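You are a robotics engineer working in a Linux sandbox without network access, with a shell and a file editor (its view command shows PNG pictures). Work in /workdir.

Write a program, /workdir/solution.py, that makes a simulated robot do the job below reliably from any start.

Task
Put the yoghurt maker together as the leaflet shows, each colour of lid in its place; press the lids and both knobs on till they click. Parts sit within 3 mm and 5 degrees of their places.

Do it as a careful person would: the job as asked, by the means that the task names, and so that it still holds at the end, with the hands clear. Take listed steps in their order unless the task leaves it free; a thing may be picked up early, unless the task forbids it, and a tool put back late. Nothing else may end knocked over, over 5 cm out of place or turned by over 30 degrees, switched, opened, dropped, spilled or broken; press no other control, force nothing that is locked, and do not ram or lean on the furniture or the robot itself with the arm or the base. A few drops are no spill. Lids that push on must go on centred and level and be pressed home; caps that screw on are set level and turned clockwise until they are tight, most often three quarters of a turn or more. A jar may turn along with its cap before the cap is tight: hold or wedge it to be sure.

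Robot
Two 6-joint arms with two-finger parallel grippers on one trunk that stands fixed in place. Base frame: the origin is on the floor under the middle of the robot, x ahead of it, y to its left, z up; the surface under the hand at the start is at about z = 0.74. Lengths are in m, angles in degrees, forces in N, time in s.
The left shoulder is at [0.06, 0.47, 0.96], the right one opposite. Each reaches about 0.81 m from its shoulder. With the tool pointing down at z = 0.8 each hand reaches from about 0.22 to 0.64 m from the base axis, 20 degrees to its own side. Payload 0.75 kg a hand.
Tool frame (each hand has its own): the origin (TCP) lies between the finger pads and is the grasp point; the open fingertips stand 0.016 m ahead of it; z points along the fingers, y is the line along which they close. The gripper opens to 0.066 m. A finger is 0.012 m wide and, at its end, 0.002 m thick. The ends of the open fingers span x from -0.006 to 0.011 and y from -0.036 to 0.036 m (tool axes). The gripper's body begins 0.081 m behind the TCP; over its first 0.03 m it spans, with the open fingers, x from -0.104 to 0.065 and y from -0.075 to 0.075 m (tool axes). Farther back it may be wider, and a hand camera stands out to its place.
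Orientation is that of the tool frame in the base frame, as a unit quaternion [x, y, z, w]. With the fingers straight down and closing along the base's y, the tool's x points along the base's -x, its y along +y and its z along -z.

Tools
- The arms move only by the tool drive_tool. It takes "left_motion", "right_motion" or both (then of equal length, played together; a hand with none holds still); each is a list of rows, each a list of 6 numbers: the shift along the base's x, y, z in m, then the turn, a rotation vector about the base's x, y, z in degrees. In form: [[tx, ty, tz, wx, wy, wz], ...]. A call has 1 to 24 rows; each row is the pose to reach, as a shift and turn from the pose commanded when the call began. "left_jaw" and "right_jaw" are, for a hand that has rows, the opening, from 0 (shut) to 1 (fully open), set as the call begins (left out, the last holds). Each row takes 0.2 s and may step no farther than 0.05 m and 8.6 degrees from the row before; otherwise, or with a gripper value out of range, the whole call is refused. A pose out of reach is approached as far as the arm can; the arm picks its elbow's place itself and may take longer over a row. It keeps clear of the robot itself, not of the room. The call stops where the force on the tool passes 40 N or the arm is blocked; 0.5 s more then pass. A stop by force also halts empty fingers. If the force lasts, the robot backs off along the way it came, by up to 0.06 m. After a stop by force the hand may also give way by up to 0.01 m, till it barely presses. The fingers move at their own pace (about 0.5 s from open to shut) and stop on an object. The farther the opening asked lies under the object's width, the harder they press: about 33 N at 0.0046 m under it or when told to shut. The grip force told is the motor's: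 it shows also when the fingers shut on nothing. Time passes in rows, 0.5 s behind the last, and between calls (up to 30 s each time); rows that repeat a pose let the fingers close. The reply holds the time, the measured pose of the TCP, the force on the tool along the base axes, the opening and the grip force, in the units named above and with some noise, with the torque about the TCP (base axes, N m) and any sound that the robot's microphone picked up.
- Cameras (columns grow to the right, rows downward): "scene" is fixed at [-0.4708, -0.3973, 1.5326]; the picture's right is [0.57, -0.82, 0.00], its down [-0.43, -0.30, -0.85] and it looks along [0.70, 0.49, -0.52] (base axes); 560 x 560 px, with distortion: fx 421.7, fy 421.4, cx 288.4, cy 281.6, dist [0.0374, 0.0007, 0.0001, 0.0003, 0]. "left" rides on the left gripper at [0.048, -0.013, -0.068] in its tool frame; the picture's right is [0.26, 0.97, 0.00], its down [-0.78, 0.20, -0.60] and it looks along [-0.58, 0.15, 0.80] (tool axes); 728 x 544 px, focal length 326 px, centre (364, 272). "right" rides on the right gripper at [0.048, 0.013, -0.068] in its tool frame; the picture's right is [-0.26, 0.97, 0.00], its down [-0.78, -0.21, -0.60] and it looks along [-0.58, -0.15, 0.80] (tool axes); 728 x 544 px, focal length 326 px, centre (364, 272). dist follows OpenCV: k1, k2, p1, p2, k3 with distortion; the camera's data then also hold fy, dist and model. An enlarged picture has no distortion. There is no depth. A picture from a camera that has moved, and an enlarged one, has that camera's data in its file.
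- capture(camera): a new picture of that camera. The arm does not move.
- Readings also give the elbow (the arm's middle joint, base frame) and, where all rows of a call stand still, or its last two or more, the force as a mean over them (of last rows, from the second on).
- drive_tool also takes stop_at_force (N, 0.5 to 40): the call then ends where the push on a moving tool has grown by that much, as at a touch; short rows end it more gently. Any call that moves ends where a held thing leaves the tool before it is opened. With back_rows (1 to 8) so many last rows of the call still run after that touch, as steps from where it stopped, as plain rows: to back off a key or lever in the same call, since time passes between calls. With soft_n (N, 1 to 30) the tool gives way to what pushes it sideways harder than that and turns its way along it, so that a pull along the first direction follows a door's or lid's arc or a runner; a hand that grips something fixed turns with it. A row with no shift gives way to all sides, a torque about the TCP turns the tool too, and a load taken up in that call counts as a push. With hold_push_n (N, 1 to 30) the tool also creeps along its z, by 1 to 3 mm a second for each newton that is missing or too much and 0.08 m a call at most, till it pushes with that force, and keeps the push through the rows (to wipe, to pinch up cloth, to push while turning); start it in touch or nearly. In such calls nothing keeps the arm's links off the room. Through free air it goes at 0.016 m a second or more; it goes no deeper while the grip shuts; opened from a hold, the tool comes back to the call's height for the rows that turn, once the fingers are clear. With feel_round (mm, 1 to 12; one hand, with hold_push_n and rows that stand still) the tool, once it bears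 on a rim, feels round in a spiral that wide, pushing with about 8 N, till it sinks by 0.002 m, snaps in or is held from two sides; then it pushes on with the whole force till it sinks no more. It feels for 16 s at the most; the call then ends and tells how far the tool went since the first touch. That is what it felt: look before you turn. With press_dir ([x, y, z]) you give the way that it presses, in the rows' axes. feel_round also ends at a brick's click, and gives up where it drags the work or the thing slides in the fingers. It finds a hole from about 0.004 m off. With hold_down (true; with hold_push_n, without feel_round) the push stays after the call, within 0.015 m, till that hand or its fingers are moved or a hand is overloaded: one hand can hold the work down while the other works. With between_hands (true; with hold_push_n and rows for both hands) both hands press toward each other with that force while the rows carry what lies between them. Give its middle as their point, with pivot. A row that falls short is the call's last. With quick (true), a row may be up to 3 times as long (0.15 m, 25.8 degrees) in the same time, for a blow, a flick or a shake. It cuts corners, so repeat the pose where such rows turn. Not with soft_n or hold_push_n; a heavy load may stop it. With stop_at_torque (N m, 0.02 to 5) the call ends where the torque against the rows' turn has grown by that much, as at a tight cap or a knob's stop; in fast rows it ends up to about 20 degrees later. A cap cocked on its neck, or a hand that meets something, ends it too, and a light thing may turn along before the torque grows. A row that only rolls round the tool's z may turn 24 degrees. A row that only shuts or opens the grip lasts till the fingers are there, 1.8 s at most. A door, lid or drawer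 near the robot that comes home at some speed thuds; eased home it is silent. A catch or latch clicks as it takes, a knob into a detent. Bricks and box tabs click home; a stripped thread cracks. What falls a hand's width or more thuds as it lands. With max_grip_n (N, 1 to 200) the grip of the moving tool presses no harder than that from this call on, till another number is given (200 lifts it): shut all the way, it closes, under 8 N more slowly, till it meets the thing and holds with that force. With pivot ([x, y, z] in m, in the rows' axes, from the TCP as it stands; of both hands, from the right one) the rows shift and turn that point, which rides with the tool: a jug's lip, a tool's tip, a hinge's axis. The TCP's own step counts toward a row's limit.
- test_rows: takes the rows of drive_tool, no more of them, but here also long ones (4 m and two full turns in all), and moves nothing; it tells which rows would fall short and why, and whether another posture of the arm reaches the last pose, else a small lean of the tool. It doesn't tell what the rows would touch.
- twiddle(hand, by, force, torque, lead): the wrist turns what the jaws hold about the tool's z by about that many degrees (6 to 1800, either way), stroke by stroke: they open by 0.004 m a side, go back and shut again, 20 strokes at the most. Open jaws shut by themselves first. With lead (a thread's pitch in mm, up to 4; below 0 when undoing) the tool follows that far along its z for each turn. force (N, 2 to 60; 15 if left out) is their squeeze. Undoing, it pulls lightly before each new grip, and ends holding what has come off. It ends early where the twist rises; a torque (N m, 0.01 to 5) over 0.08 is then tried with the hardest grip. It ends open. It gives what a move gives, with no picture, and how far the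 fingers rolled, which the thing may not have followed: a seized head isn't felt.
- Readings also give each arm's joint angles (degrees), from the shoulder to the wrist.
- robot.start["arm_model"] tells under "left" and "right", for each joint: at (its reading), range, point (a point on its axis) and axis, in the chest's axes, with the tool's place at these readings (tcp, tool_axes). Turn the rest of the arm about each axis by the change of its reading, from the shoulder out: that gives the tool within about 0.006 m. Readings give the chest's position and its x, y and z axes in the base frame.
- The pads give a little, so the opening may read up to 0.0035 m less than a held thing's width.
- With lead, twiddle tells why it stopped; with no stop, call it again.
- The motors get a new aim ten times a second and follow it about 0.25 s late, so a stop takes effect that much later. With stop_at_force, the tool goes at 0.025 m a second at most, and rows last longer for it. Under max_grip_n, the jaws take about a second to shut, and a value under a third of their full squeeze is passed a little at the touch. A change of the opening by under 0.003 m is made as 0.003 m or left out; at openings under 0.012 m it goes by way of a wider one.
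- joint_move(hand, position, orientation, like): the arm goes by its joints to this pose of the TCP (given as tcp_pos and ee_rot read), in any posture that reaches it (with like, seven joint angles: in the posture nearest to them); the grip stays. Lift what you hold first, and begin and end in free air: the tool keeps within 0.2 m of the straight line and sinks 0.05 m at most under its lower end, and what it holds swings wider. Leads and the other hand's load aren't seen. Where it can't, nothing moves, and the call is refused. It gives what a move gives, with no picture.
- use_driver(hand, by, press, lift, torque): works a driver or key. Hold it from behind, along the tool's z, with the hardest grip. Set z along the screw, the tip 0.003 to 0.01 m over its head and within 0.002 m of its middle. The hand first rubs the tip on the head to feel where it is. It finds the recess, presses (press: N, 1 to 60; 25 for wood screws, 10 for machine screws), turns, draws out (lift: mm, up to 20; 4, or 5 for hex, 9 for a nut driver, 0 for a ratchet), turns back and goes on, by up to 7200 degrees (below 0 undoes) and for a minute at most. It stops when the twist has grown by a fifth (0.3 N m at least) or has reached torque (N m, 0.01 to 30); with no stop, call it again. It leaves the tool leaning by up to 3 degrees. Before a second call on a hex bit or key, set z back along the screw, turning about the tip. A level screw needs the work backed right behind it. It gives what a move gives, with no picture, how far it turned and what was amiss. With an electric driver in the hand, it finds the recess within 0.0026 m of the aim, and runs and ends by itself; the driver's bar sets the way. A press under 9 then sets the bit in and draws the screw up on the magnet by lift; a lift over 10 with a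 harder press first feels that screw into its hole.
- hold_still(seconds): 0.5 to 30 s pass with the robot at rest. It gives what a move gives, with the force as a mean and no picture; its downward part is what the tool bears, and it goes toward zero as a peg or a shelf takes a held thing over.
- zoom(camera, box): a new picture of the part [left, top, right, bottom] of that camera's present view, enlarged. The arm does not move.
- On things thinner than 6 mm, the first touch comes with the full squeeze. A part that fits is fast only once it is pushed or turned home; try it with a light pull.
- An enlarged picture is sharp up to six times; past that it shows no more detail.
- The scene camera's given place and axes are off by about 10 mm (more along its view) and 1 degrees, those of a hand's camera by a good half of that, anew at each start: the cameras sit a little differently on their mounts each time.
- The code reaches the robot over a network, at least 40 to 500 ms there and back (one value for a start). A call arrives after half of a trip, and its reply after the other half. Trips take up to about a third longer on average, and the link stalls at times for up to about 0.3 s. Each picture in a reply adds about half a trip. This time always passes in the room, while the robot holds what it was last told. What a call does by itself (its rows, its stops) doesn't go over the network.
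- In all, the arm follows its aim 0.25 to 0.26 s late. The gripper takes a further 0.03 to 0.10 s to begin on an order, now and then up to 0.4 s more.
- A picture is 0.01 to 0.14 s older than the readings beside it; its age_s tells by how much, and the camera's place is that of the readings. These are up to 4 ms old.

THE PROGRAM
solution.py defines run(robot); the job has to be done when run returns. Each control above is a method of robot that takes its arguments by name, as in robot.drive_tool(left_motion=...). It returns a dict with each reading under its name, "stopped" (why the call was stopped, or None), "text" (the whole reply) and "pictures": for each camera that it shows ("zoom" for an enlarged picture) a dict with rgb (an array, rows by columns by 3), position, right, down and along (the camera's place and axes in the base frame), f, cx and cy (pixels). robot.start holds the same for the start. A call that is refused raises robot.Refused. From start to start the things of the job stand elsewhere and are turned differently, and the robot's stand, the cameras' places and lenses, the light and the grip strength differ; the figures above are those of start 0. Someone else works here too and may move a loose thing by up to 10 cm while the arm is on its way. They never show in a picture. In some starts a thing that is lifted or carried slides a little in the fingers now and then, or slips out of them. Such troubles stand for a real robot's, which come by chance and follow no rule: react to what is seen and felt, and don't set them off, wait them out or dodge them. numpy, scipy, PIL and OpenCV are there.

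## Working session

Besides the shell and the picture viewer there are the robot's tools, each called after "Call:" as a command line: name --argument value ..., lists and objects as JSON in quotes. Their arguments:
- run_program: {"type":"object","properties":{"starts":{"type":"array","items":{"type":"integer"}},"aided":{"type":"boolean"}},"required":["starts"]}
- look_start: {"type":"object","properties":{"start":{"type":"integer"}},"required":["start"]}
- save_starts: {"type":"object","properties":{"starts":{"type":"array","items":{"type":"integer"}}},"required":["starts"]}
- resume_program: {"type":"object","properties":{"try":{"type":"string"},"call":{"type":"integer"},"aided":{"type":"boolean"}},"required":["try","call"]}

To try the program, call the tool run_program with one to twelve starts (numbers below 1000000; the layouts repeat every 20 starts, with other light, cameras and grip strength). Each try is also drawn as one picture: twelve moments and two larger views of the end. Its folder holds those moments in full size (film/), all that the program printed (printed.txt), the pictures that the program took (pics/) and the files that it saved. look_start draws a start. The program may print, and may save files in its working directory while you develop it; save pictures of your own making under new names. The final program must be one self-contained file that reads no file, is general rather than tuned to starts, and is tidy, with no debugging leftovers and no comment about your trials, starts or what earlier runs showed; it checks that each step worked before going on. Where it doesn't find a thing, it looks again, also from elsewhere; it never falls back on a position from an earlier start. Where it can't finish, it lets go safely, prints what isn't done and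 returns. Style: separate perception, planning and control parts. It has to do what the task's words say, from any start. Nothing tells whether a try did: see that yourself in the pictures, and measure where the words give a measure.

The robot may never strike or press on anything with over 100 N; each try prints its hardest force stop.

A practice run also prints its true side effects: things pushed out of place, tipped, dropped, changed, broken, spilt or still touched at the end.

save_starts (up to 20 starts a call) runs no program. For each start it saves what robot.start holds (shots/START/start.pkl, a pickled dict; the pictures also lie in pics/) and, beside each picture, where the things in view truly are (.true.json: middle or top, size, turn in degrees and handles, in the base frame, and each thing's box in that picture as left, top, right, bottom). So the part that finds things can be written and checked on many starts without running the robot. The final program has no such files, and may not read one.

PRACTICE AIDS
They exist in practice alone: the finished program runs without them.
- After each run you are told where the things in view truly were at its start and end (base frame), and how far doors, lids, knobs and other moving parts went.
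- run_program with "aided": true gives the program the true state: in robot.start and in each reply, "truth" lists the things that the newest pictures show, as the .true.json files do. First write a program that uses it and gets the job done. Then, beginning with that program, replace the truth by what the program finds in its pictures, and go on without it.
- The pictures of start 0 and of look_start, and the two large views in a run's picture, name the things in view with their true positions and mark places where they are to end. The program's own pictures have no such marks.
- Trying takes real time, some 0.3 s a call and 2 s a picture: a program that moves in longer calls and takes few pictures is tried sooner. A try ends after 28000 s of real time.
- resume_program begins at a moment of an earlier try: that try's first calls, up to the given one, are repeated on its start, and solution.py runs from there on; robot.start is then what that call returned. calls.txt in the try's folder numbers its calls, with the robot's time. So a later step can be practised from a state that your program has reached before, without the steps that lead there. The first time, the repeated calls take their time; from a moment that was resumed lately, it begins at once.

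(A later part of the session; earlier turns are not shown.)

```bash
cd /workdir && cat src/60_arm.py src/80_job.py
```

```text
# ---------------------------------------------------------------------------
# Control: one arm, moved by true poses.
# ---------------------------------------------------------------------------


class Arm:
    """Moves a hand along true poses, making up for the friction in its soft joints."""

    # A joint sticks while its command lies within SLACK of where it is, less SAG.
    SLACK = np.array([0.25, 0.65, 0.5, 0.2, 0.2, 0.2]) * DEG
    SAG = np.array([0, 1.0, 0.6, 0, 0, 0]) * DEG
    STIFFNESS = np.array([77, 260, 280, 55, 76, 50])    # N m a radian
    SHOULDER, WRIST = [1], [3, 4]
    MOST_ROWS = 24

    def __init__(self, robot, side):
        self.robot, self.side = robot, side
        self.model = ArmModel(robot.start, side)
        self.slack = np.zeros(6)
        self.fingers_known = False
        self.sounds = ""
        self.note(robot.start)

    def note(self, reply):
        self.reply = reply
        self.sounds += str(reply.get("heard", ""))
        self.opening = reply[f"{self.side}_opening"]
        self.joints = self.model.chain.solve(
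            tool_reading(reply, self.side), np.radians(reply[f"{self.side}_joint angles"])[JOINTS])

    @property
    def pose(self):
        return self.model.tool(self.joints)

    def call(self, rows, opening=None, **options):
        """One call of drive_tool; the rows are twists in m and radians."""
        if opening is not None:
            options[f"{self.side}_jaw"] = float(np.clip(opening / FULL_OPENING, 0, 1))
        options[f"{self.side}_motion"] = (np.array(rows) / np.repeat([1, DEG], 3)).tolist()
        self.note(self.robot.drive_tool(**options))

    def drive(self, path, torques=0.0, **options):
        """Drives through joint angles, one set a row, with the torques on top. A joint that is to
        stand still is told the middle of its slack. Tells whether the arm was not stopped."""
        joints, slack, commands = self.joints, self.slack, []
        for target in path:
            step, joints = target - joints, target
            slack = np.clip(slack + 4 * step, -self.SLACK, self.SLACK) * (np.abs(step) > 1e-5)
            commands.append(joints - self.SAG + slack)
        forward = self.model.chain.forward
        self.call(difference(forward(np.array(commands) + torques / self.STIFFNESS),
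                             forward(self.joints - self.SAG + self.slack)), **options)
        self.slack = np.clip(slack + joints - self.joints, -self.SLACK, self.SLACK)
        return not self.reply["stopped"]

    def path(self, goals, pace):
        """Joint angles along straight lines through the goals, easing off at each; `pace` is the
        longest step of a row."""
        path, start = [self.joints], self.pose
        for goal in goals:
            twist = difference(goal, start)
            count = int(1.5 * max(length(twist[:3]) / pace, length(twist[3:]) / (6 * DEG))) + 1
            for share in np.arange(1, count + 1) / count:
                pose = between(start, goal, share ** 2 * (3 - 2 * share))
                path.append(self.model.joints_for(pose, path[-1]))
            start = goal
        return path[1:]

    def move(self, *goals, pace=0.03, rest=0, **options):
        """Moves through the goals, and waits `rest` rows. Tells whether it was not stopped."""
        path = self.path(goals, pace)
        path += path[-1:] * rest
        parts = np.array_split(np.array(path), -(-len(path) // self.MOST_ROWS))
        return all(self.drive(part, **options) for part in parts)

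    def turned(self, which, point, target):
        """Joint angles, changed in these joints alone, that bring a point of the tool to the
        target; with a single joint, to its height."""
        joints, axes = self.joints.copy(), slice(3 - len(which), 3)
        for _ in range(2):
            miss = target - carry(self.model.tool(joints), point)
            joints[which] += np.linalg.solve(self.model.levers(joints, point)[which, axes].T,
                                             miss[axes])
        return joints

    def dip(self, point, height):
        """Brings a point of the tool to this height by the shoulder alone, whose arc is true
        however the other joints stick."""
        self.drive(np.linspace(self.joints, self.turned(self.SHOULDER, point, height * UP), 3)[1:])

    def aim(self, point, target, within, fallback):
        """Turns the wrist till a dip would bring the point to the target. Where the wrist alone
        cannot do it, the whole arm first goes to the pose `fallback`."""
        for _ in range(8):
            low = self.turned(self.SHOULDER, point, target)
            if length(carry(self.model.tool(low), point) - target) < within:
                return True
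            joints = self.turned(self.SHOULDER + self.WRIST, point, target)
            joints[self.SHOULDER] = self.joints[self.SHOULDER]
            if np.abs(joints - self.joints).max() < 1.5 * DEG:
                self.drive([joints])
            else:
                self.move(fallback, pace=0.01)
        return False

    def settle(self, goal, point, within):
        """Nudges till a point of the tool is where the goal has it, and tells whether it is."""
        target = carry(goal, point)
        for _ in range(4):
            if not self.aim(point, target, within, goal):
                break
            if abs(carry(self.pose, point)[2] - target[2]) > within:
                self.dip(point, target[2])
            if np.abs(carry(self.pose, point) - target).max() < within:
                return True
        return False

    def press(self, goal, point, force):
        """Goes to the goal, pushes straight down at a point of the tool, and lets up again.
        A command that merely lay deeper would push outward as much as down."""
        path = self.path([goal], 0.006)
        shares = [0] * len(path) + [0.2, 0.4, 0.6, 0.8, 1, 1, 1, 1, 0.6, 0.3, 0]
        torques = np.outer(shares, self.model.levers(path[-1], point) @ (-force * UP))
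        self.drive(path + path[-1:] * (len(shares) - len(path)), torques)

    def set_opening(self, opening):
        self.call(np.zeros((1, 6)), opening)

    def picture(self):
        """A new picture of the hand's camera, and the joint angles at which it was taken."""
        picture = self.robot.capture(camera=self.side)["pictures"][self.side]
        reading = camera_reading(picture) @ inverse(self.model.mount)
        return picture, self.model.chain.solve(reading, self.joints)

    def view(self, picture, joints):
        view = View(picture, self.model.camera(joints))
        view.tool = self.model.tool(joints)
        view.covered = finger_mask(view, view.tool, self.opening, 4 if self.fingers_known else 25)
        return view

    def look(self):
        return self.view(*self.picture())


# ---------------------------------------------------------------------------
# Control: fetching and fitting the parts.
# ---------------------------------------------------------------------------


class Carry:
    """One leg's work for one arm: taking a part, and putting it down or into its seat."""

    PUSHES = (30, 35, 35)       # N, till the part clicks
    NUDGES = [(0, 0, 0)] * 2 + [1.5 * MM * level(angle * DEG) for angle in (0, 120, 240)]

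    def __init__(self, surveyor, arm, leg):
        self.surveyor, self.world, self.arm, self.leg = surveyor, surveyor.world, arm, leg
        self.part, self.kind = leg.part, leg.part.kind
        self.held = None        # the part's pose in the tool's frame

    @property
    def foot(self):
        return (self.arm.pose @ self.held)[:3, 3]

    def gripping(self):
        return abs(self.arm.opening - self.kind.width) < 4 * MM

    def take(self):
        """Grasps and lifts the part."""
        world, arm, part, kind = self.world, self.arm, self.part, self.kind
        rise = sighting_rise(kind)
        high = max(world.travel_height() - part.foot[2] - kind.tips, rise)
        self.surveyor.use(arm)
        self.surveyor.travel(arm, backed(self.leg.take, high), backed(self.leg.take, rise), rest=2,
                             opening=FULL_OPENING)
        view = arm.look()
        fit = fit_standing(view, kind, part.foot, 3 * MM, world.screens(part), tries=2)
        dbg('sighted',fit.support,fit.matched,(fit.pose[:3,3]-part.foot)/MM,fit.pose[2,3]/MM,colour_of(view,kind,fit.pose))
        if not fit.good(0.45, 40) or colour_of(view, kind, fit.pose) != part.colour:
            raise Trouble(f"the {kind.name} has gone from its place")
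        goal = shifted(self.leg.take, fit.pose[:3, 3] - part.foot)
        part.pose = fit.pose
        above = backed(goal, kind.height - kind.tips + 6 * MM)
        arm.move(above, pace=0.015, opening=wide_for(kind))
        dbg('above',(carry(above,PINCH)-carry(arm.pose,PINCH))/MM)
        arm.aim(PINCH, carry(above, PINCH), 2.5 * MM, above)
        arm.move(goal, pace=0.012, stop_at_force=16)
        dbg('down',(carry(goal,PINCH)-carry(arm.pose,PINCH))/MM)
        arm.settle(goal, PINCH, 1.4 * MM)
        dbg('settled',(carry(goal,PINCH)-carry(arm.pose,PINCH))/MM)
        if length(carry(goal, PINCH) - carry(arm.pose, PINCH)) > 4 * MM:
            raise Trouble(f"something keeps the fingers from the {kind.name}")
        arm.set_opening(0)
        dbg('gripped',arm.opening/MM,arm.reply[arm.side+'_grip_force'])
        if not self.gripping():
            raise Trouble(f"the fingers missed the {kind.name}")
        self.held = inverse(arm.pose) @ part.pose
        self.held[1, 3] = 0
        world.loose.remove(part)
        world.spots.append(part.foot.copy())
        self.lift()

    def lift(self):
        rise = self.world.travel_height() - self.foot[2]
        self.arm.move(shifted(self.arm.pose, rise * UP))
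        self.check_grip()

    def check_grip(self):
        if self.arm.opening < self.kind.width / 2:
            self.held = None
            raise Trouble(f"the {self.kind.name} has slipped from the fingers")

    def look_over(self, like, foot, target):
        """Brings the part near this foot, to where the camera sees the target, and measures how
        the part lies in the fingers. Gives the picture."""
        arm, world = self.arm, self.world
        over = holding(self.held, like, np.r_[foot[:2], world.travel_height()])
        self.surveyor.travel(arm, overlook(arm.model, world, over, target), rest=2)
        self.check_grip()
        view = arm.look()
        for doubt in (1, 3):
            fit = fit_held(view, self.kind, self.held, doubt)
            dbg('held',fit.support,fit.matched,difference(inverse(view.tool)@fit.pose,self.held)/np.repeat([MM,DEG],3),arm.opening/MM)
            if fit.good(0.5, 30):
                self.held = inverse(view.tool) @ fit.pose
                break
        return view

    def put_down(self, like, spot):
        arm = self.arm
        self.look_over(like, spot, spot)
        arm.move(*(holding(self.held, like, np.r_[spot[:2], height])
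                   for height in (self.world.travel_height(), spot[2] + 10 * MM)))
        self.check_grip()
        arm.move(holding(self.held, like, spot - 1 * MM * UP), pace=0.006)
        for _ in range(2):
            if self.foot[2] > spot[2] + 1 * MM:
                arm.dip(self.held[:3, 3], spot[2] - 1 * MM)
        dbg('put',(self.foot-spot)/MM,np.array(arm.reply[arm.side+'_wrist_force']))
        self.part.pose = standing(np.r_[self.foot[:2], spot[2]])
        self.world.loose.append(self.part)
        self.let_go()

    def let_go(self):
        """Opens the fingers and draws them up clear of everything."""
        arm = self.arm
        self.held = None
        arm.set_opening(max(wide_for(self.kind), arm.opening))
        rise = self.world.travel_height() - carry(arm.pose, PINCH)[2] + 8 * MM
        if rise > 0:
            arm.move(shifted(arm.pose, rise * UP))

    def give_up(self):
        """Leaves the hand empty and clear: a part that it still holds goes back."""
        if self.held is None:
            self.let_go()
        else:
            self.put_down(self.leg.take, self.part.foot)

    def fit(self, seat):
        """Sets the part into its seat; tells whether it clicked."""
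        for nudge in self.NUDGES:
            home = self.sight_seat(seat) + nudge
            self.arm.sounds = ""
            if self.enter(home) and self.push_home(home):
                seat.filled = True
                self.let_go()
                return "snap" in self.arm.sounds
            self.lift()
        raise Trouble(f"the {seat.name} does not go in")

    def sight_seat(self, seat):
        """Looks at the seat past the held part; gives the point for the part's foot."""
        world = self.world
        view = self.look_over(self.leg.leave, world.foot_of(seat),
                              carry(world.base, seat.place * [0.4, 0.4, 1]))
        screens = [(self.kind.shape, view.tool @ self.held)]
        if not self.surveyor.track_base(view, screens):
            raise Trouble("the base is not in its place")
        if tilt_of(self.leg.leave @ self.held) > 8 * DEG:
            raise Trouble(f"the {self.kind.name} has turned in the fingers")
        if seat.under:
            foot, kind = world.foot_of(seat.under), seat.under.kind
            twists = freedom(foot, foot, [kind.play, kind.play, 0.3 * MM])
            fit = EdgeFitter(view, kind.shape, standing(foot), twists,
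                             screens + world.screens(seat.under), spacing=3).fit(1)
            dbg('under',fit.support,fit.matched,(fit.pose[:3,3]-foot)/MM)
            if fit.good(0.55, 40):
                return world.foot_of(seat) + flat(fit.pose[:3, 3] - foot)
        return world.foot_of(seat)

    def enter(self, home):
        """Lowers the part into the mouth of its seat, and tells whether it went in."""
        arm, point, mouth = self.arm, self.held[:3, 3], home + self.kind.lead * UP
        slope = arm.model.levers(arm.joints, point)[Arm.SHOULDER[0]]
        top, near, hover = (holding(self.held, self.leg.leave, place) for place in (
            np.r_[home[:2], self.world.travel_height()], mouth + 12 * MM * UP,
            mouth + 4.5 * MM * slope / slope[2]))
        arm.move(top, near)
        self.check_grip()
        arm.move(hover, pace=0.01)
        dbg('hover',(self.foot-home)/MM)
        for _ in range(3):
            if self.foot[2] < mouth[2] + 2 * MM or self.foot[2] > mouth[2] + 8 * MM:
                arm.move(hover, pace=0.01)
        arm.aim(point, mouth, 0.6 * MM, hover)
        dbg('aimed',(self.foot-home)/MM,tilt_of(arm.pose@self.held)/DEG)
        arm.dip(point, mouth[2] - 5.5 * MM)
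        dbg('dipped',(self.foot-home)/MM,tilt_of(arm.pose@self.held)/DEG,np.array(arm.reply[arm.side+'_wrist_force']))
        if self.foot[2] > mouth[2] - 3 * MM:
            arm.press(shifted(arm.pose, -2 * MM * UP), point, 6)
            dbg('urged',(self.foot-home)/MM,tilt_of(arm.pose@self.held)/DEG,np.array(arm.reply[arm.side+'_wrist_force']))
        self.check_grip()
        return self.foot[2] < mouth[2] - 2.5 * MM

    def push_home(self, home):
        """Presses the part till it clicks, or eases it down; tells whether it is to stay."""
        arm = self.arm
        for force in self.PUSHES if self.kind.clicks else (4, 8):
            goal = holding(self.held, arm.pose, np.r_[self.foot[:2], home[2] - 1 * MM])
            arm.press(goal, self.held[:3, 3] + self.held[:3, 2] * self.kind.tips, force)
            dbg('pressed',force,(self.foot-home)/MM,tilt_of(arm.pose@self.held)/DEG,np.array(arm.reply[arm.side+'_wrist_force']),arm.opening/MM)
            if "snap" in arm.sounds or not self.kind.clicks and self.foot[2] < home[2] + 2 * MM:
                return True
        return self.kind.clicks and self.foot[2] < home[2] + 4 * MM


class Assembler:
    """Brings the parts to their seats, one at a time and in the leaflet's order."""

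    LEGS = 4
    SETBACKS = 14

    def __init__(self, robot):
        self.world = World()
        self.surveyor = Surveyor(robot, self.world)
        self.arms = {arm.model: arm for arm in self.surveyor.arms}

    def assemble(self):
        self.surveyor.calibrate()
        self.surveyor.survey()
        self.work()

    def work(self):
        setbacks = 0
        while empty := self.world.next_seats():
            try:
                self.fill(next_seat(self.arms, self.world, empty))
            except Trouble as trouble:
                setbacks += 1
                dbg('TROUBLE',trouble)
                if setbacks > self.SETBACKS:
                    raise Failure(str(trouble)) from trouble
                print(f"Looking again: {trouble}.")
                self.surveyor.find_base_again()
                self.surveyor.survey()
        for arm in self.arms.values():
            self.surveyor.rest(arm)

    def fill(self, seat):
        for _ in range(self.LEGS):
            leg = plan_leg(self.arms, self.world, seat)
            if leg is None:
                break
            job = Carry(self.surveyor, self.arms[leg.model], leg)
            dbg('=====',seat.name,job.arm.side,'tilt',180-tilt_of(leg.take)/DEG,'from',leg.part.foot/MM,'spot',leg.spot)
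            try:
                job.take()
                if leg.spot is None:
                    return self.confirm(job.arm, seat, job.fit(seat))
                job.put_down(leg.leave, leg.spot)
            except Trouble:
                job.give_up()
                raise
        raise Trouble(f"no way was found to fit the {seat.name}")

    def confirm(self, arm, seat, clicked):
        world = self.world
        home = world.foot_of(seat)
        self.surveyor.travel(arm, overlook(arm.model, world, arm.pose, carry(world.base, seat.place * [0.4, 0.4, 1])),
                             rest=2, opening=FULL_OPENING)
        view = arm.look()
        self.surveyor.track_base(view)
        home = world.foot_of(seat)
        fit = fit_seated(view, seat.kind, home, world.screens(seat))
        dbg('seated',clicked,fit.support,fit.matched,(fit.pose[:3,3]-home)/MM,tilt_of(fit.pose)/DEG)


def run(robot):
    Assembler(robot).assemble()
```

```bash
cd /workdir && cat src/00_head.py src/10_geometry.py src/20_shapes.py src/22_parts.py src/25_model.py
```

```text
"""Assembles the yoghurt maker."""

from dataclasses import dataclass, field

import cv2
import numpy as np
from scipy.optimize import least_squares
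from scipy.spatial.transform import Rotation

# ---------------------------------------------------------------------------
# Geometry. A pose is a 4 x 4 matrix; lengths are in m, angles in radians.
# ---------------------------------------------------------------------------

MM = 1e-3
DEG = np.pi / 180
UP = np.array([0.0, 0.0, 1.0])


def turn(vector):
    """Rotation matrix (or matrices) of a rotation vector."""
    return Rotation.from_rotvec(vector).as_matrix()


def turn_vector(matrix):
    return Rotation.from_matrix(matrix).as_rotvec()


def pose_of(position=(0, 0, 0), rotation=None):
    pose = np.eye(4)
    pose[:3, 3] = position
    if rotation is not None:
        pose[:3, :3] = rotation
    return pose


def inverse(pose):
    return pose_of(-pose[:3, :3].T @ pose[:3, 3], pose[:3, :3].T)


def carry(pose, points):
    """Points of the pose's frame, in the outer frame."""
    return np.asarray(points, float) @ pose[:3, :3].T + pose[:3, 3]


def shifted(pose, shift):
    moved = pose.copy()
    moved[..., :3, 3] += shift
    return moved


def twisted(pose, twist, pivot):
    """The pose turned by twist[3:] about the pivot, then shifted by twist[:3]."""
    spin = turn(twist[3:])
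    return pose_of(pivot + spin @ (pose[:3, 3] - pivot) + twist[:3], spin @ pose[:3, :3])


def difference(goal, pose):
    """Shift and turn that lead from a pose to the goal; also for stacks of poses."""
    spin = goal[..., :3, :3] @ np.swapaxes(pose[..., :3, :3], -1, -2)
    return np.concatenate([(goal - pose)[..., :3, 3], turn_vector(spin)], axis=-1)


def between(start, goal, share):
    return twisted(start, share * difference(goal, start), start[:3, 3])


def standing(position, yaw=0.0):
    return pose_of(position, turn(yaw * UP))


def unit(vectors):
    return vectors / np.maximum(np.linalg.norm(vectors, axis=-1, keepdims=True), 1e-12)


def flat(vector):
    return np.asarray(vector) * [1, 1, 0]


def length(vector):
    return float(np.linalg.norm(vector))


def level(angle):
    """Horizontal unit vector with this bearing."""
    return np.array([np.cos(angle), np.sin(angle), 0.0])


def bearing(vector):
    return float(np.arctan2(vector[1], vector[0]))


def wrapped(angle):
    return (angle + np.pi) % (2 * np.pi) - np.pi


def aligning(start, end):
    """Rotation vector of the shortest turn from one unit vector to another."""
    axis = np.cross(start, end)
    return unit(axis) * np.arctan2(length(axis), start @ end)


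def tilt_of(pose):
    return length(aligning(pose[:3, 2], UP))


# ---------------------------------------------------------------------------
# The things of the job, as solids of revolution with their foot at z = 0.
# ---------------------------------------------------------------------------


class Shape:
    """What a thing shows to a camera and what it hides.

    rings:  x, y, r, z, near, far: a round edge; near and far are the signs of the change in
            lightness going outward across it, on the camera's side and beyond (0: either).
    sides:  x, y, r, z0, z1: a cylinder, seen as two straight outlines.
    solids: x, y, inner r, outer r, z0, z1: a tube that hides what is behind it.
    lines:  x0, y0, z0, x1, y1, z1: a straight edge.
    """

    def __init__(self, rings=(), sides=(), solids=(), lines=(), scale=MM):
        self.rings = np.reshape(rings, (-1, 6)) * ([scale] * 4 + [1, 1])
        self.sides = np.reshape(sides, (-1, 5)) * scale
        self.solids = np.reshape(solids, (-1, 6)) * scale
        self.lines = np.reshape(lines, (-1, 6)) * scale

    def at(self, offset):
        x, y, z = offset
        return Shape(self.rings + [x, y, 0, z, 0, 0], self.sides + [x, y, 0, z, z],
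                     self.solids + [x, y, 0, 0, z, z], self.lines + [x, y, z] * 2, scale=1)

    def __add__(self, other):
        return Shape(*(np.vstack([getattr(self, name), getattr(other, name)])
                       for name in ("rings", "sides", "solids", "lines")), scale=1)

    def blank(self):
        """The same solid without edges."""
        return Shape(solids=self.solids, scale=1)

    def edge_points(self, eye, step):
        """Points on the edges, `step` radians apart as seen from the eye, with the edge's
        direction, the direction outward across it and the expected sign."""
        found = []

        def add(points, along, outward, sign):
            sight = unit(points - eye)
            swept = np.cumsum(np.r_[0.5 * step, np.linalg.norm(np.diff(sight, axis=0), axis=1)])
            keep = np.flatnonzero(np.diff(np.floor(swept / step)) > 0)
            found.append([np.broadcast_to(v, points.shape)[keep] for v in (points, along, outward)]
                         + [np.broadcast_to(sign, len(points))[keep]])

        def count(size, place):
            return int(np.clip(3 * size / (step * length(place - eye)), 8, 2000))

        for x, y, r, z, near, far in self.rings:
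            centre = np.array([x, y, z])
            angle = np.linspace(0, 2 * np.pi, count(2 * np.pi * r, centre))
            outward = np.c_[np.cos(angle), np.sin(angle), 0 * angle]
            facing = outward @ (eye - centre) > r
            add(centre + r * outward, np.cross(UP, outward), outward, np.where(facing, near, far))
        for x, y, r, z0, z1 in self.sides:
            toward = eye[:2] - [x, y]
            if length(toward) > 1.05 * r:
                heights = np.linspace(z0, z1, count(z1 - z0, np.array([x, y, z0])))
                for hand in (-1, 1):
                    outward = level(bearing(toward) + hand * np.arccos(r / length(toward)))
                    add([x, y, 0] + r * outward + np.outer(heights, UP), UP, outward, 0)
        for start, end in self.lines.reshape(-1, 2, 3):
            along = unit(end - start)
            add(np.linspace(start, end, count(length(end - start), start)), along,
                unit(np.cross(along, start - eye)), 0)
        return [np.concatenate(column) for column in zip(*found)]

    def hides(self, eye, points, margin=-0.2 * MM):
        """Which points lie behind the solids, grown by the margin."""
        ray = points - eye
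        run = ray[:, 0] ** 2 + ray[:, 1] ** 2 + 1e-12
        rise = np.where(np.abs(ray[:, 2]) < 1e-9, 1e-9, ray[:, 2])
        hidden = np.zeros(len(points), bool)
        for x, y, inner, outer, z0, z1 in self.solids:
            offset = eye[:2] - [x, y]
            slope = ray[:, :2] @ offset
            ends = np.clip((np.array([[z0 - margin], [z1 + margin]]) - eye[2]) / rise, 0, 1)
            first, last = ends.min(0), ends.max(0)
            stops = np.array([np.clip(-slope / run, first, last), first, last])
            square = run * stops ** 2 + 2 * slope * stops + offset @ offset
            hidden |= ((last > first) & (square[0] < (outer + margin) ** 2)
                       & (square.max(0) > max(inner - margin, 0) ** 2 * (inner > 0)))
        return hidden


def rings(*edges):
    return [(0, 0, r, z, 0, 0) for r, z in edges]


def turned_part(edges, drums, bore=0):
    """A round part from its visible edges (r, z) and its drums (r, z0, z1), in mm."""
    return Shape(rings(*edges), [(0, 0, *drum) for drum in drums if drum[2] - drum[1] > 5],
                 [(0, 0, bore, *drum) for drum in drums])


@dataclass(frozen=True, eq=False)
class Kind:
    """A sort of loose part."""

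    name: str
    shape: Shape
    radius: float
    height: float
    rim: tuple              # r and z of the edge by which it is sought
    width: float            # between the fingers
    tips: float             # height over its foot down to which the fingertips reach
    lead: float             # how far it goes into or over what takes it
    play: float             # how far it may sit off the middle of its seat
    clicks: bool
    colours: tuple


JAR = Kind("jar",
           turned_part([(23, 0.5), (23, 52), (20.75, 60.5), (19.7, 62), (17.75, 62)],
                       [(23, 0, 52), (20.75, 52, 60.5), (19.7, 52, 62)], bore=17.75),
           23 * MM, 62 * MM, (18.7 * MM, 62 * MM), 46 * MM, 36 * MM, 12 * MM, 0.7 * MM, False,
           ("terracotta",))
LID = Kind("lid",
           turned_part([(24.5, 0), (24.5, 12), (23.5, 13)], [(24.5, 0, 12), (23.5, 12, 13)]),
           24.5 * MM, 13 * MM, (24.2 * MM, 12 * MM), 49 * MM, 2.5 * MM, 10 * MM, 0, True,
           ("white", "yellow", "red", "blue"))
TIMER_KNOB = Kind("timer knob",
                  turned_part([(13.9, 0), (13.9, 15.7), (12.35, 18)],
                              [(13.9, 0, 15.7), (12.35, 15.7, 18)]),
                  14 * MM, 18 * MM, (13.3 * MM, 16.5 * MM), 27.5 * MM, 4 * MM, 9 * MM, 0, True,
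                  ("black",))
DOME_KNOB = Kind("dome knob",
                 turned_part([(12, 0), (16, 14), (16, 23), (13, 26)],
                             [(12, 0, 14), (16, 14, 23), (13, 23, 26)]),
                 16 * MM, 26 * MM, (15.5 * MM, 23 * MM), 32 * MM, 11 * MM, 10 * MM, 0, True,
                 ("green",))

DOME_TOP = 59.5 * MM
STUD = turned_part([(12, 0), (4, 0), (3, 10)], [(4, 0, 9), (3, 9, 10)])
DOME = Kind("dome",
            Shape(rings((98.3, 0), (100.7, 54.5)), [(0, 0, 101, 0, 54)]) + STUD.at(DOME_TOP * UP),
            101 * MM, 69.5 * MM, (100.7 * MM, 54.5 * MM), 8 * MM, 61 * MM, 8 * MM, 2.5 * MM,
            False, ("clear",))

# Colours as a and b over L + 16 in Lab, which a brighter light leaves the same.
TINTS = {"terracotta": (0.31, 0.39), "red": (0.71, 0.48), "yellow": (0.08, 0.72),
         "blue": (0.11, -0.6), "green": (-0.3, 0.0), "white": (0.03, 0.11), "black": (0.03, 0.11)}

# The base. Its x axis points away from the control box, so that its y points to the left.
SOCKETS = [np.array([0, 0, 30 * MM])] + [65 * MM * level(angle * DEG) + 30 * MM * UP
                                         for angle in (30, 90, 150, 210, 270, 330)]
LID_COLOURS = ["white", "yellow", "red", "yellow", "blue", "red", "blue"]
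JAR_SHOULDER = 52 * MM
SHAFT = np.array([-124, 0, 30]) * MM
DOME_SEAT = np.array([0, 0, 48]) * MM
BASE_RADIUS = 103 * MM
LIP = (94.7 * MM, 56 * MM)

SOCKET = Shape(rings=[(0, 0, 23.7, 0, -1, -1), (0, 0, 27, 0, 1, 1), (0, 0, 23.7, 10.2, 0, 0),
                      (0, 0, 25, 12, 0, 1), (0, 0, 27, 12, -1, 0)],
               solids=[(0, 0, 23.7, 27, -1, 10.2), (0, 0, 25, 27, 10, 12)])
BOWL = Shape(rings=[(0, 0, 93.85, 56, 1, 1), (0, 0, 95.5, 56, -1, 0), (0, 0, 103, 48, 0, 0)],
             solids=[(0, 0, 93.85, 95.5, 0, 56), (0, 0, 93.85, 103, 0, 48)])
CONTROL_BOX = (Shape(rings=[(-124, -28, 3, 30, 1, 1)])
               + turned_part([(3, 8), (2, 9)], [(3, 0, 8)]).at(SHAFT))
BOX_OUTLINE = Shape(lines=[(-147, -38, 27, -147, 38, 27), (-140, 44.5, 27, -98, 44.5, 27),
                           (-140, -44.5, 27, -98, -44.5, 27)])
EMPTY_BASE = sum((SOCKET.at(socket) for socket in SOCKETS), BOWL + CONTROL_BOX)

# The leaflet: x up along its slope, y to the left, z out of its face.
LEAFLET_SIZE = (305 * MM, 420 * MM)
LEAFLET_LEAN = turn([0, -60 * DEG, 0])
LEAFLET = Shape(
    rings=[(78.8, -151.5, 42, 0, 0, 0)]
    + [(78.8 + 26.8 * np.cos(angle), -151.5 + 26.8 * np.sin(angle), 10, 0, 0, 0)
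       for angle in np.arange(30, 360, 60) * DEG],
    lines=[(12, y, 0, 275, y, 0) for y in (-100.5, 0, 100.5)]
    + [(5, y, 0, 305, y, 0) for y in (-210, 210)]
    + [(x, -200, 0, x, 200, 0) for x in (5, 143.6, 274.8, 305)])

TABLE = 0.74
TRAY = 0.746


# The hand, in the tool's frame. Each section of a finger gives z, the span in x, and the span
# in y, counted outward from the plane of the pad.
FINGER = np.array([(16, -1.2, 8.6, 0, 2.2), (-25, -16.2, 16.8, 4, 20.1), (-45, -23.6, 24, 6, 25),
                   (-56, -27, 34, 7, 26), (-78, -20, 24, 7, 26)]) * MM
HAND_BODY = np.array([(-25, 25, -75, 75, -111, -78), (42, 68, -25, 25, -100, -64),
                      (-104, -40, -28, 28, -140, -98)]) * MM
PINCH = np.array([3, 0, 10]) * MM
FULL_OPENING = 66 * MM


def finger_sections(opening):
    """Corners of the fingers: by finger, section and corner."""
    return np.array([[[(x, side * (opening / 2 + y), z) for x in (x0, x1) for y in (y0, y1)]
                      for z, x0, x1, y0, y1 in FINGER] for side in (-1, 1)])


def finger_outlines(opening):
    """The edges of the fingers that a hand's camera sees against the background."""
    lines = []
    for tip, middle, back, *_ in finger_sections(opening):
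        lines += [np.r_[tip[0], tip[2]], np.r_[tip[0], back[0]], np.r_[tip[3], middle[3]]]
    return Shape(lines=lines, scale=1)


def hand_points(opening):
    """Points spread over the hand's surface."""
    sections = finger_sections(opening)
    fingers = np.linspace(sections[:, :-1], sections[:, 1:], 5, endpoint=False)
    boxes = [np.stack(np.meshgrid(np.linspace(x0, x1, 3), np.linspace(y0, y1, 5), [z0, z1]), -1)
             for x0, x1, y0, y1, z0, z1 in HAND_BODY]
    return np.vstack([points.reshape(-1, 3) for points in [fingers] + boxes])


# ---------------------------------------------------------------------------
# An arm's kinematics, and how the true arm differs from its readings.
# ---------------------------------------------------------------------------

JOINTS = [0, 1, 3, 4, 5, 6]


class Chain:
    """The six joints of an arm, as the robot describes them. Works on stacks, too."""

    def __init__(self, start, side):
        model = start["arm_model"][side]
        chest = pose_of(start["chest position"], np.transpose(start["chest axes"]))
        self.rest = np.radians(model["at"])[JOINTS]
        self.limits = np.radians(model["range"])[JOINTS]
        self.points = carry(chest, model["point"])[JOINTS]
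        self.axes = unit(np.array(model["axis"])[JOINTS] @ chest[:3, :3].T)
        self.tool = pose_of(carry(chest, model["tcp"]),
                            turn(turn_vector(chest[:3, :3] @ np.transpose(model["tool_axes"]))))
        self.screws = np.zeros((6, 4, 4))
        self.screws[:, :3, :3] = np.cross(np.eye(3), self.axes[:, None])
        self.screws[:, :3, 3] = np.cross(self.points, self.axes)
        self.shoulder = self.points[1]
        self.wrist = carry(inverse(self.tool), self.points[4])

    def frames(self, joints):
        angles = (joints - self.rest)[..., None, None]
        steps = (np.eye(4) + np.sin(angles) * self.screws
                 + (1 - np.cos(angles)) * (self.screws @ self.screws))
        for k in range(1, 6):
            steps[..., k, :, :] = steps[..., k - 1, :, :] @ steps[..., k, :, :]
        return steps

    def forward(self, joints):
        return self.frames(joints)[..., 5, :, :] @ self.tool

    def effects(self, joints):
        """The tool's pose, and the twist that each joint gives it."""
        frames = self.frames(joints)
        tool = frames[..., 5, :, :] @ self.tool
        axes = (frames[..., :3, :3] @ self.axes[..., None])[..., 0]
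        points = (frames[..., :3, :3] @ self.points[..., None])[..., 0] + frames[..., :3, 3]
        return tool, np.concatenate([np.cross(axes, tool[..., None, :3, 3] - points), axes], -1)

    def solve(self, poses, joints, rounds=30):
        """Joint angles for the poses, by damped Newton steps from the given ones."""
        joints = np.broadcast_to(joints, poses.shape[:-2] + (6,))
        for _ in range(rounds):
            tool, effects = self.effects(joints)
            step = np.linalg.solve(effects @ np.swapaxes(effects, -1, -2) + 1e-5 * np.eye(6),
                                   effects @ difference(poses, tool)[..., None])[..., 0]
            largest = np.abs(step).max(-1, keepdims=True)
            joints = joints + step * 0.3 / np.maximum(largest, 0.3)
            if largest.max() < 1e-6:
                break
        return joints


class ArmModel:
    """True poses of the tool and its camera for the joint angles that the motors read."""

    # Likely sizes of the errors: joint zeros, the camera's shift and turn, the arm's shift.
    LIKELY = np.r_[np.array([2, 1.5, 1.5, 4, 3, 3]) * DEG, np.array([4, 4, 10]) * MM,
                   [0.6 * DEG] * 3, [1 * MM] * 3]
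    REACH = (0.21, 0.588)
    WRIST_BEND = 14 * DEG

    def __init__(self, start, side):
        self.chain = Chain(start, side)
        self.mount = inverse(tool_reading(start, side)) @ camera_reading(start["pictures"][side])
        self.errors = np.zeros(len(self.LIKELY))

    def lens(self):
        """The camera's pose in the tool's frame."""
        return self.mount @ pose_of(self.errors[6:9], turn(self.errors[9:12]))

    def tool(self, joints):
        return shifted(self.chain.forward(joints + self.errors[:6]), self.errors[12:])

    def camera(self, joints):
        return self.tool(joints) @ self.lens()

    def joints_for(self, poses, near):
        zeros = self.errors[:6]
        return self.chain.solve(shifted(poses, -self.errors[12:]), near + zeros) - zeros

    def levers(self, joints, point):
        """How each joint moves a point that is given in the tool's frame."""
        tool, effects = self.chain.effects(joints + self.errors[:6])
        return effects[:, :3] + np.cross(effects[:, 3:], tool[:3, :3] @ point)

    def heading_to(self, point):
        return bearing(point - self.chain.shoulder)

    def stretch(self, poses):
        """Distance of the wrist from the shoulder."""
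        wrists = poses[..., :3, :3] @ self.chain.wrist + poses[..., :3, 3]
        return np.linalg.norm(wrists - self.chain.shoulder, axis=-1)

    def reaches(self, poses):
        """Which of a stack of poses the arm takes with ease, its wrist bent downward."""
        chain, stretch = self.chain, self.stretch(poses)
        good = (stretch > self.REACH[0]) & (stretch < self.REACH[1])
        if good.any():
            seed = np.radians([0, 20, 90, 0, 60, 0])
            seed[0] = wrapped(self.heading_to(poses[good, :3, 3].mean(0))
                              - self.heading_to(chain.forward(seed)[:3, 3]))
            joints = self.joints_for(poses[good], seed)
            room = np.minimum(joints - chain.limits[:, 0], chain.limits[:, 1] - joints).min(1)
            miss = np.abs(difference(poses[good], self.tool(joints))).max(1)
            good[good] = ((miss < 1e-3) & (room > 8 * DEG) & (joints[:, 4] > self.WRIST_BEND)
                          & (np.abs(joints[:, 3]) < 65 * DEG))
        return good


def tool_reading(reply, side):
    return pose_of(reply[f"{side}_tcp_pos"],
                   Rotation.from_quat(reply[f"{side}_ee_rot"]).as_matrix())


def camera_reading(picture):
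    axes = np.column_stack([picture["right"], picture["down"], picture["along"]])
    return pose_of(picture["position"], turn(turn_vector(axes)))


def tool_rotation(heading, tilt):
    """Fingers down and closing level, tipped outward along the heading; the camera is inward."""
    return turn(heading * UP) @ turn([0, np.pi - tilt, 0])
```

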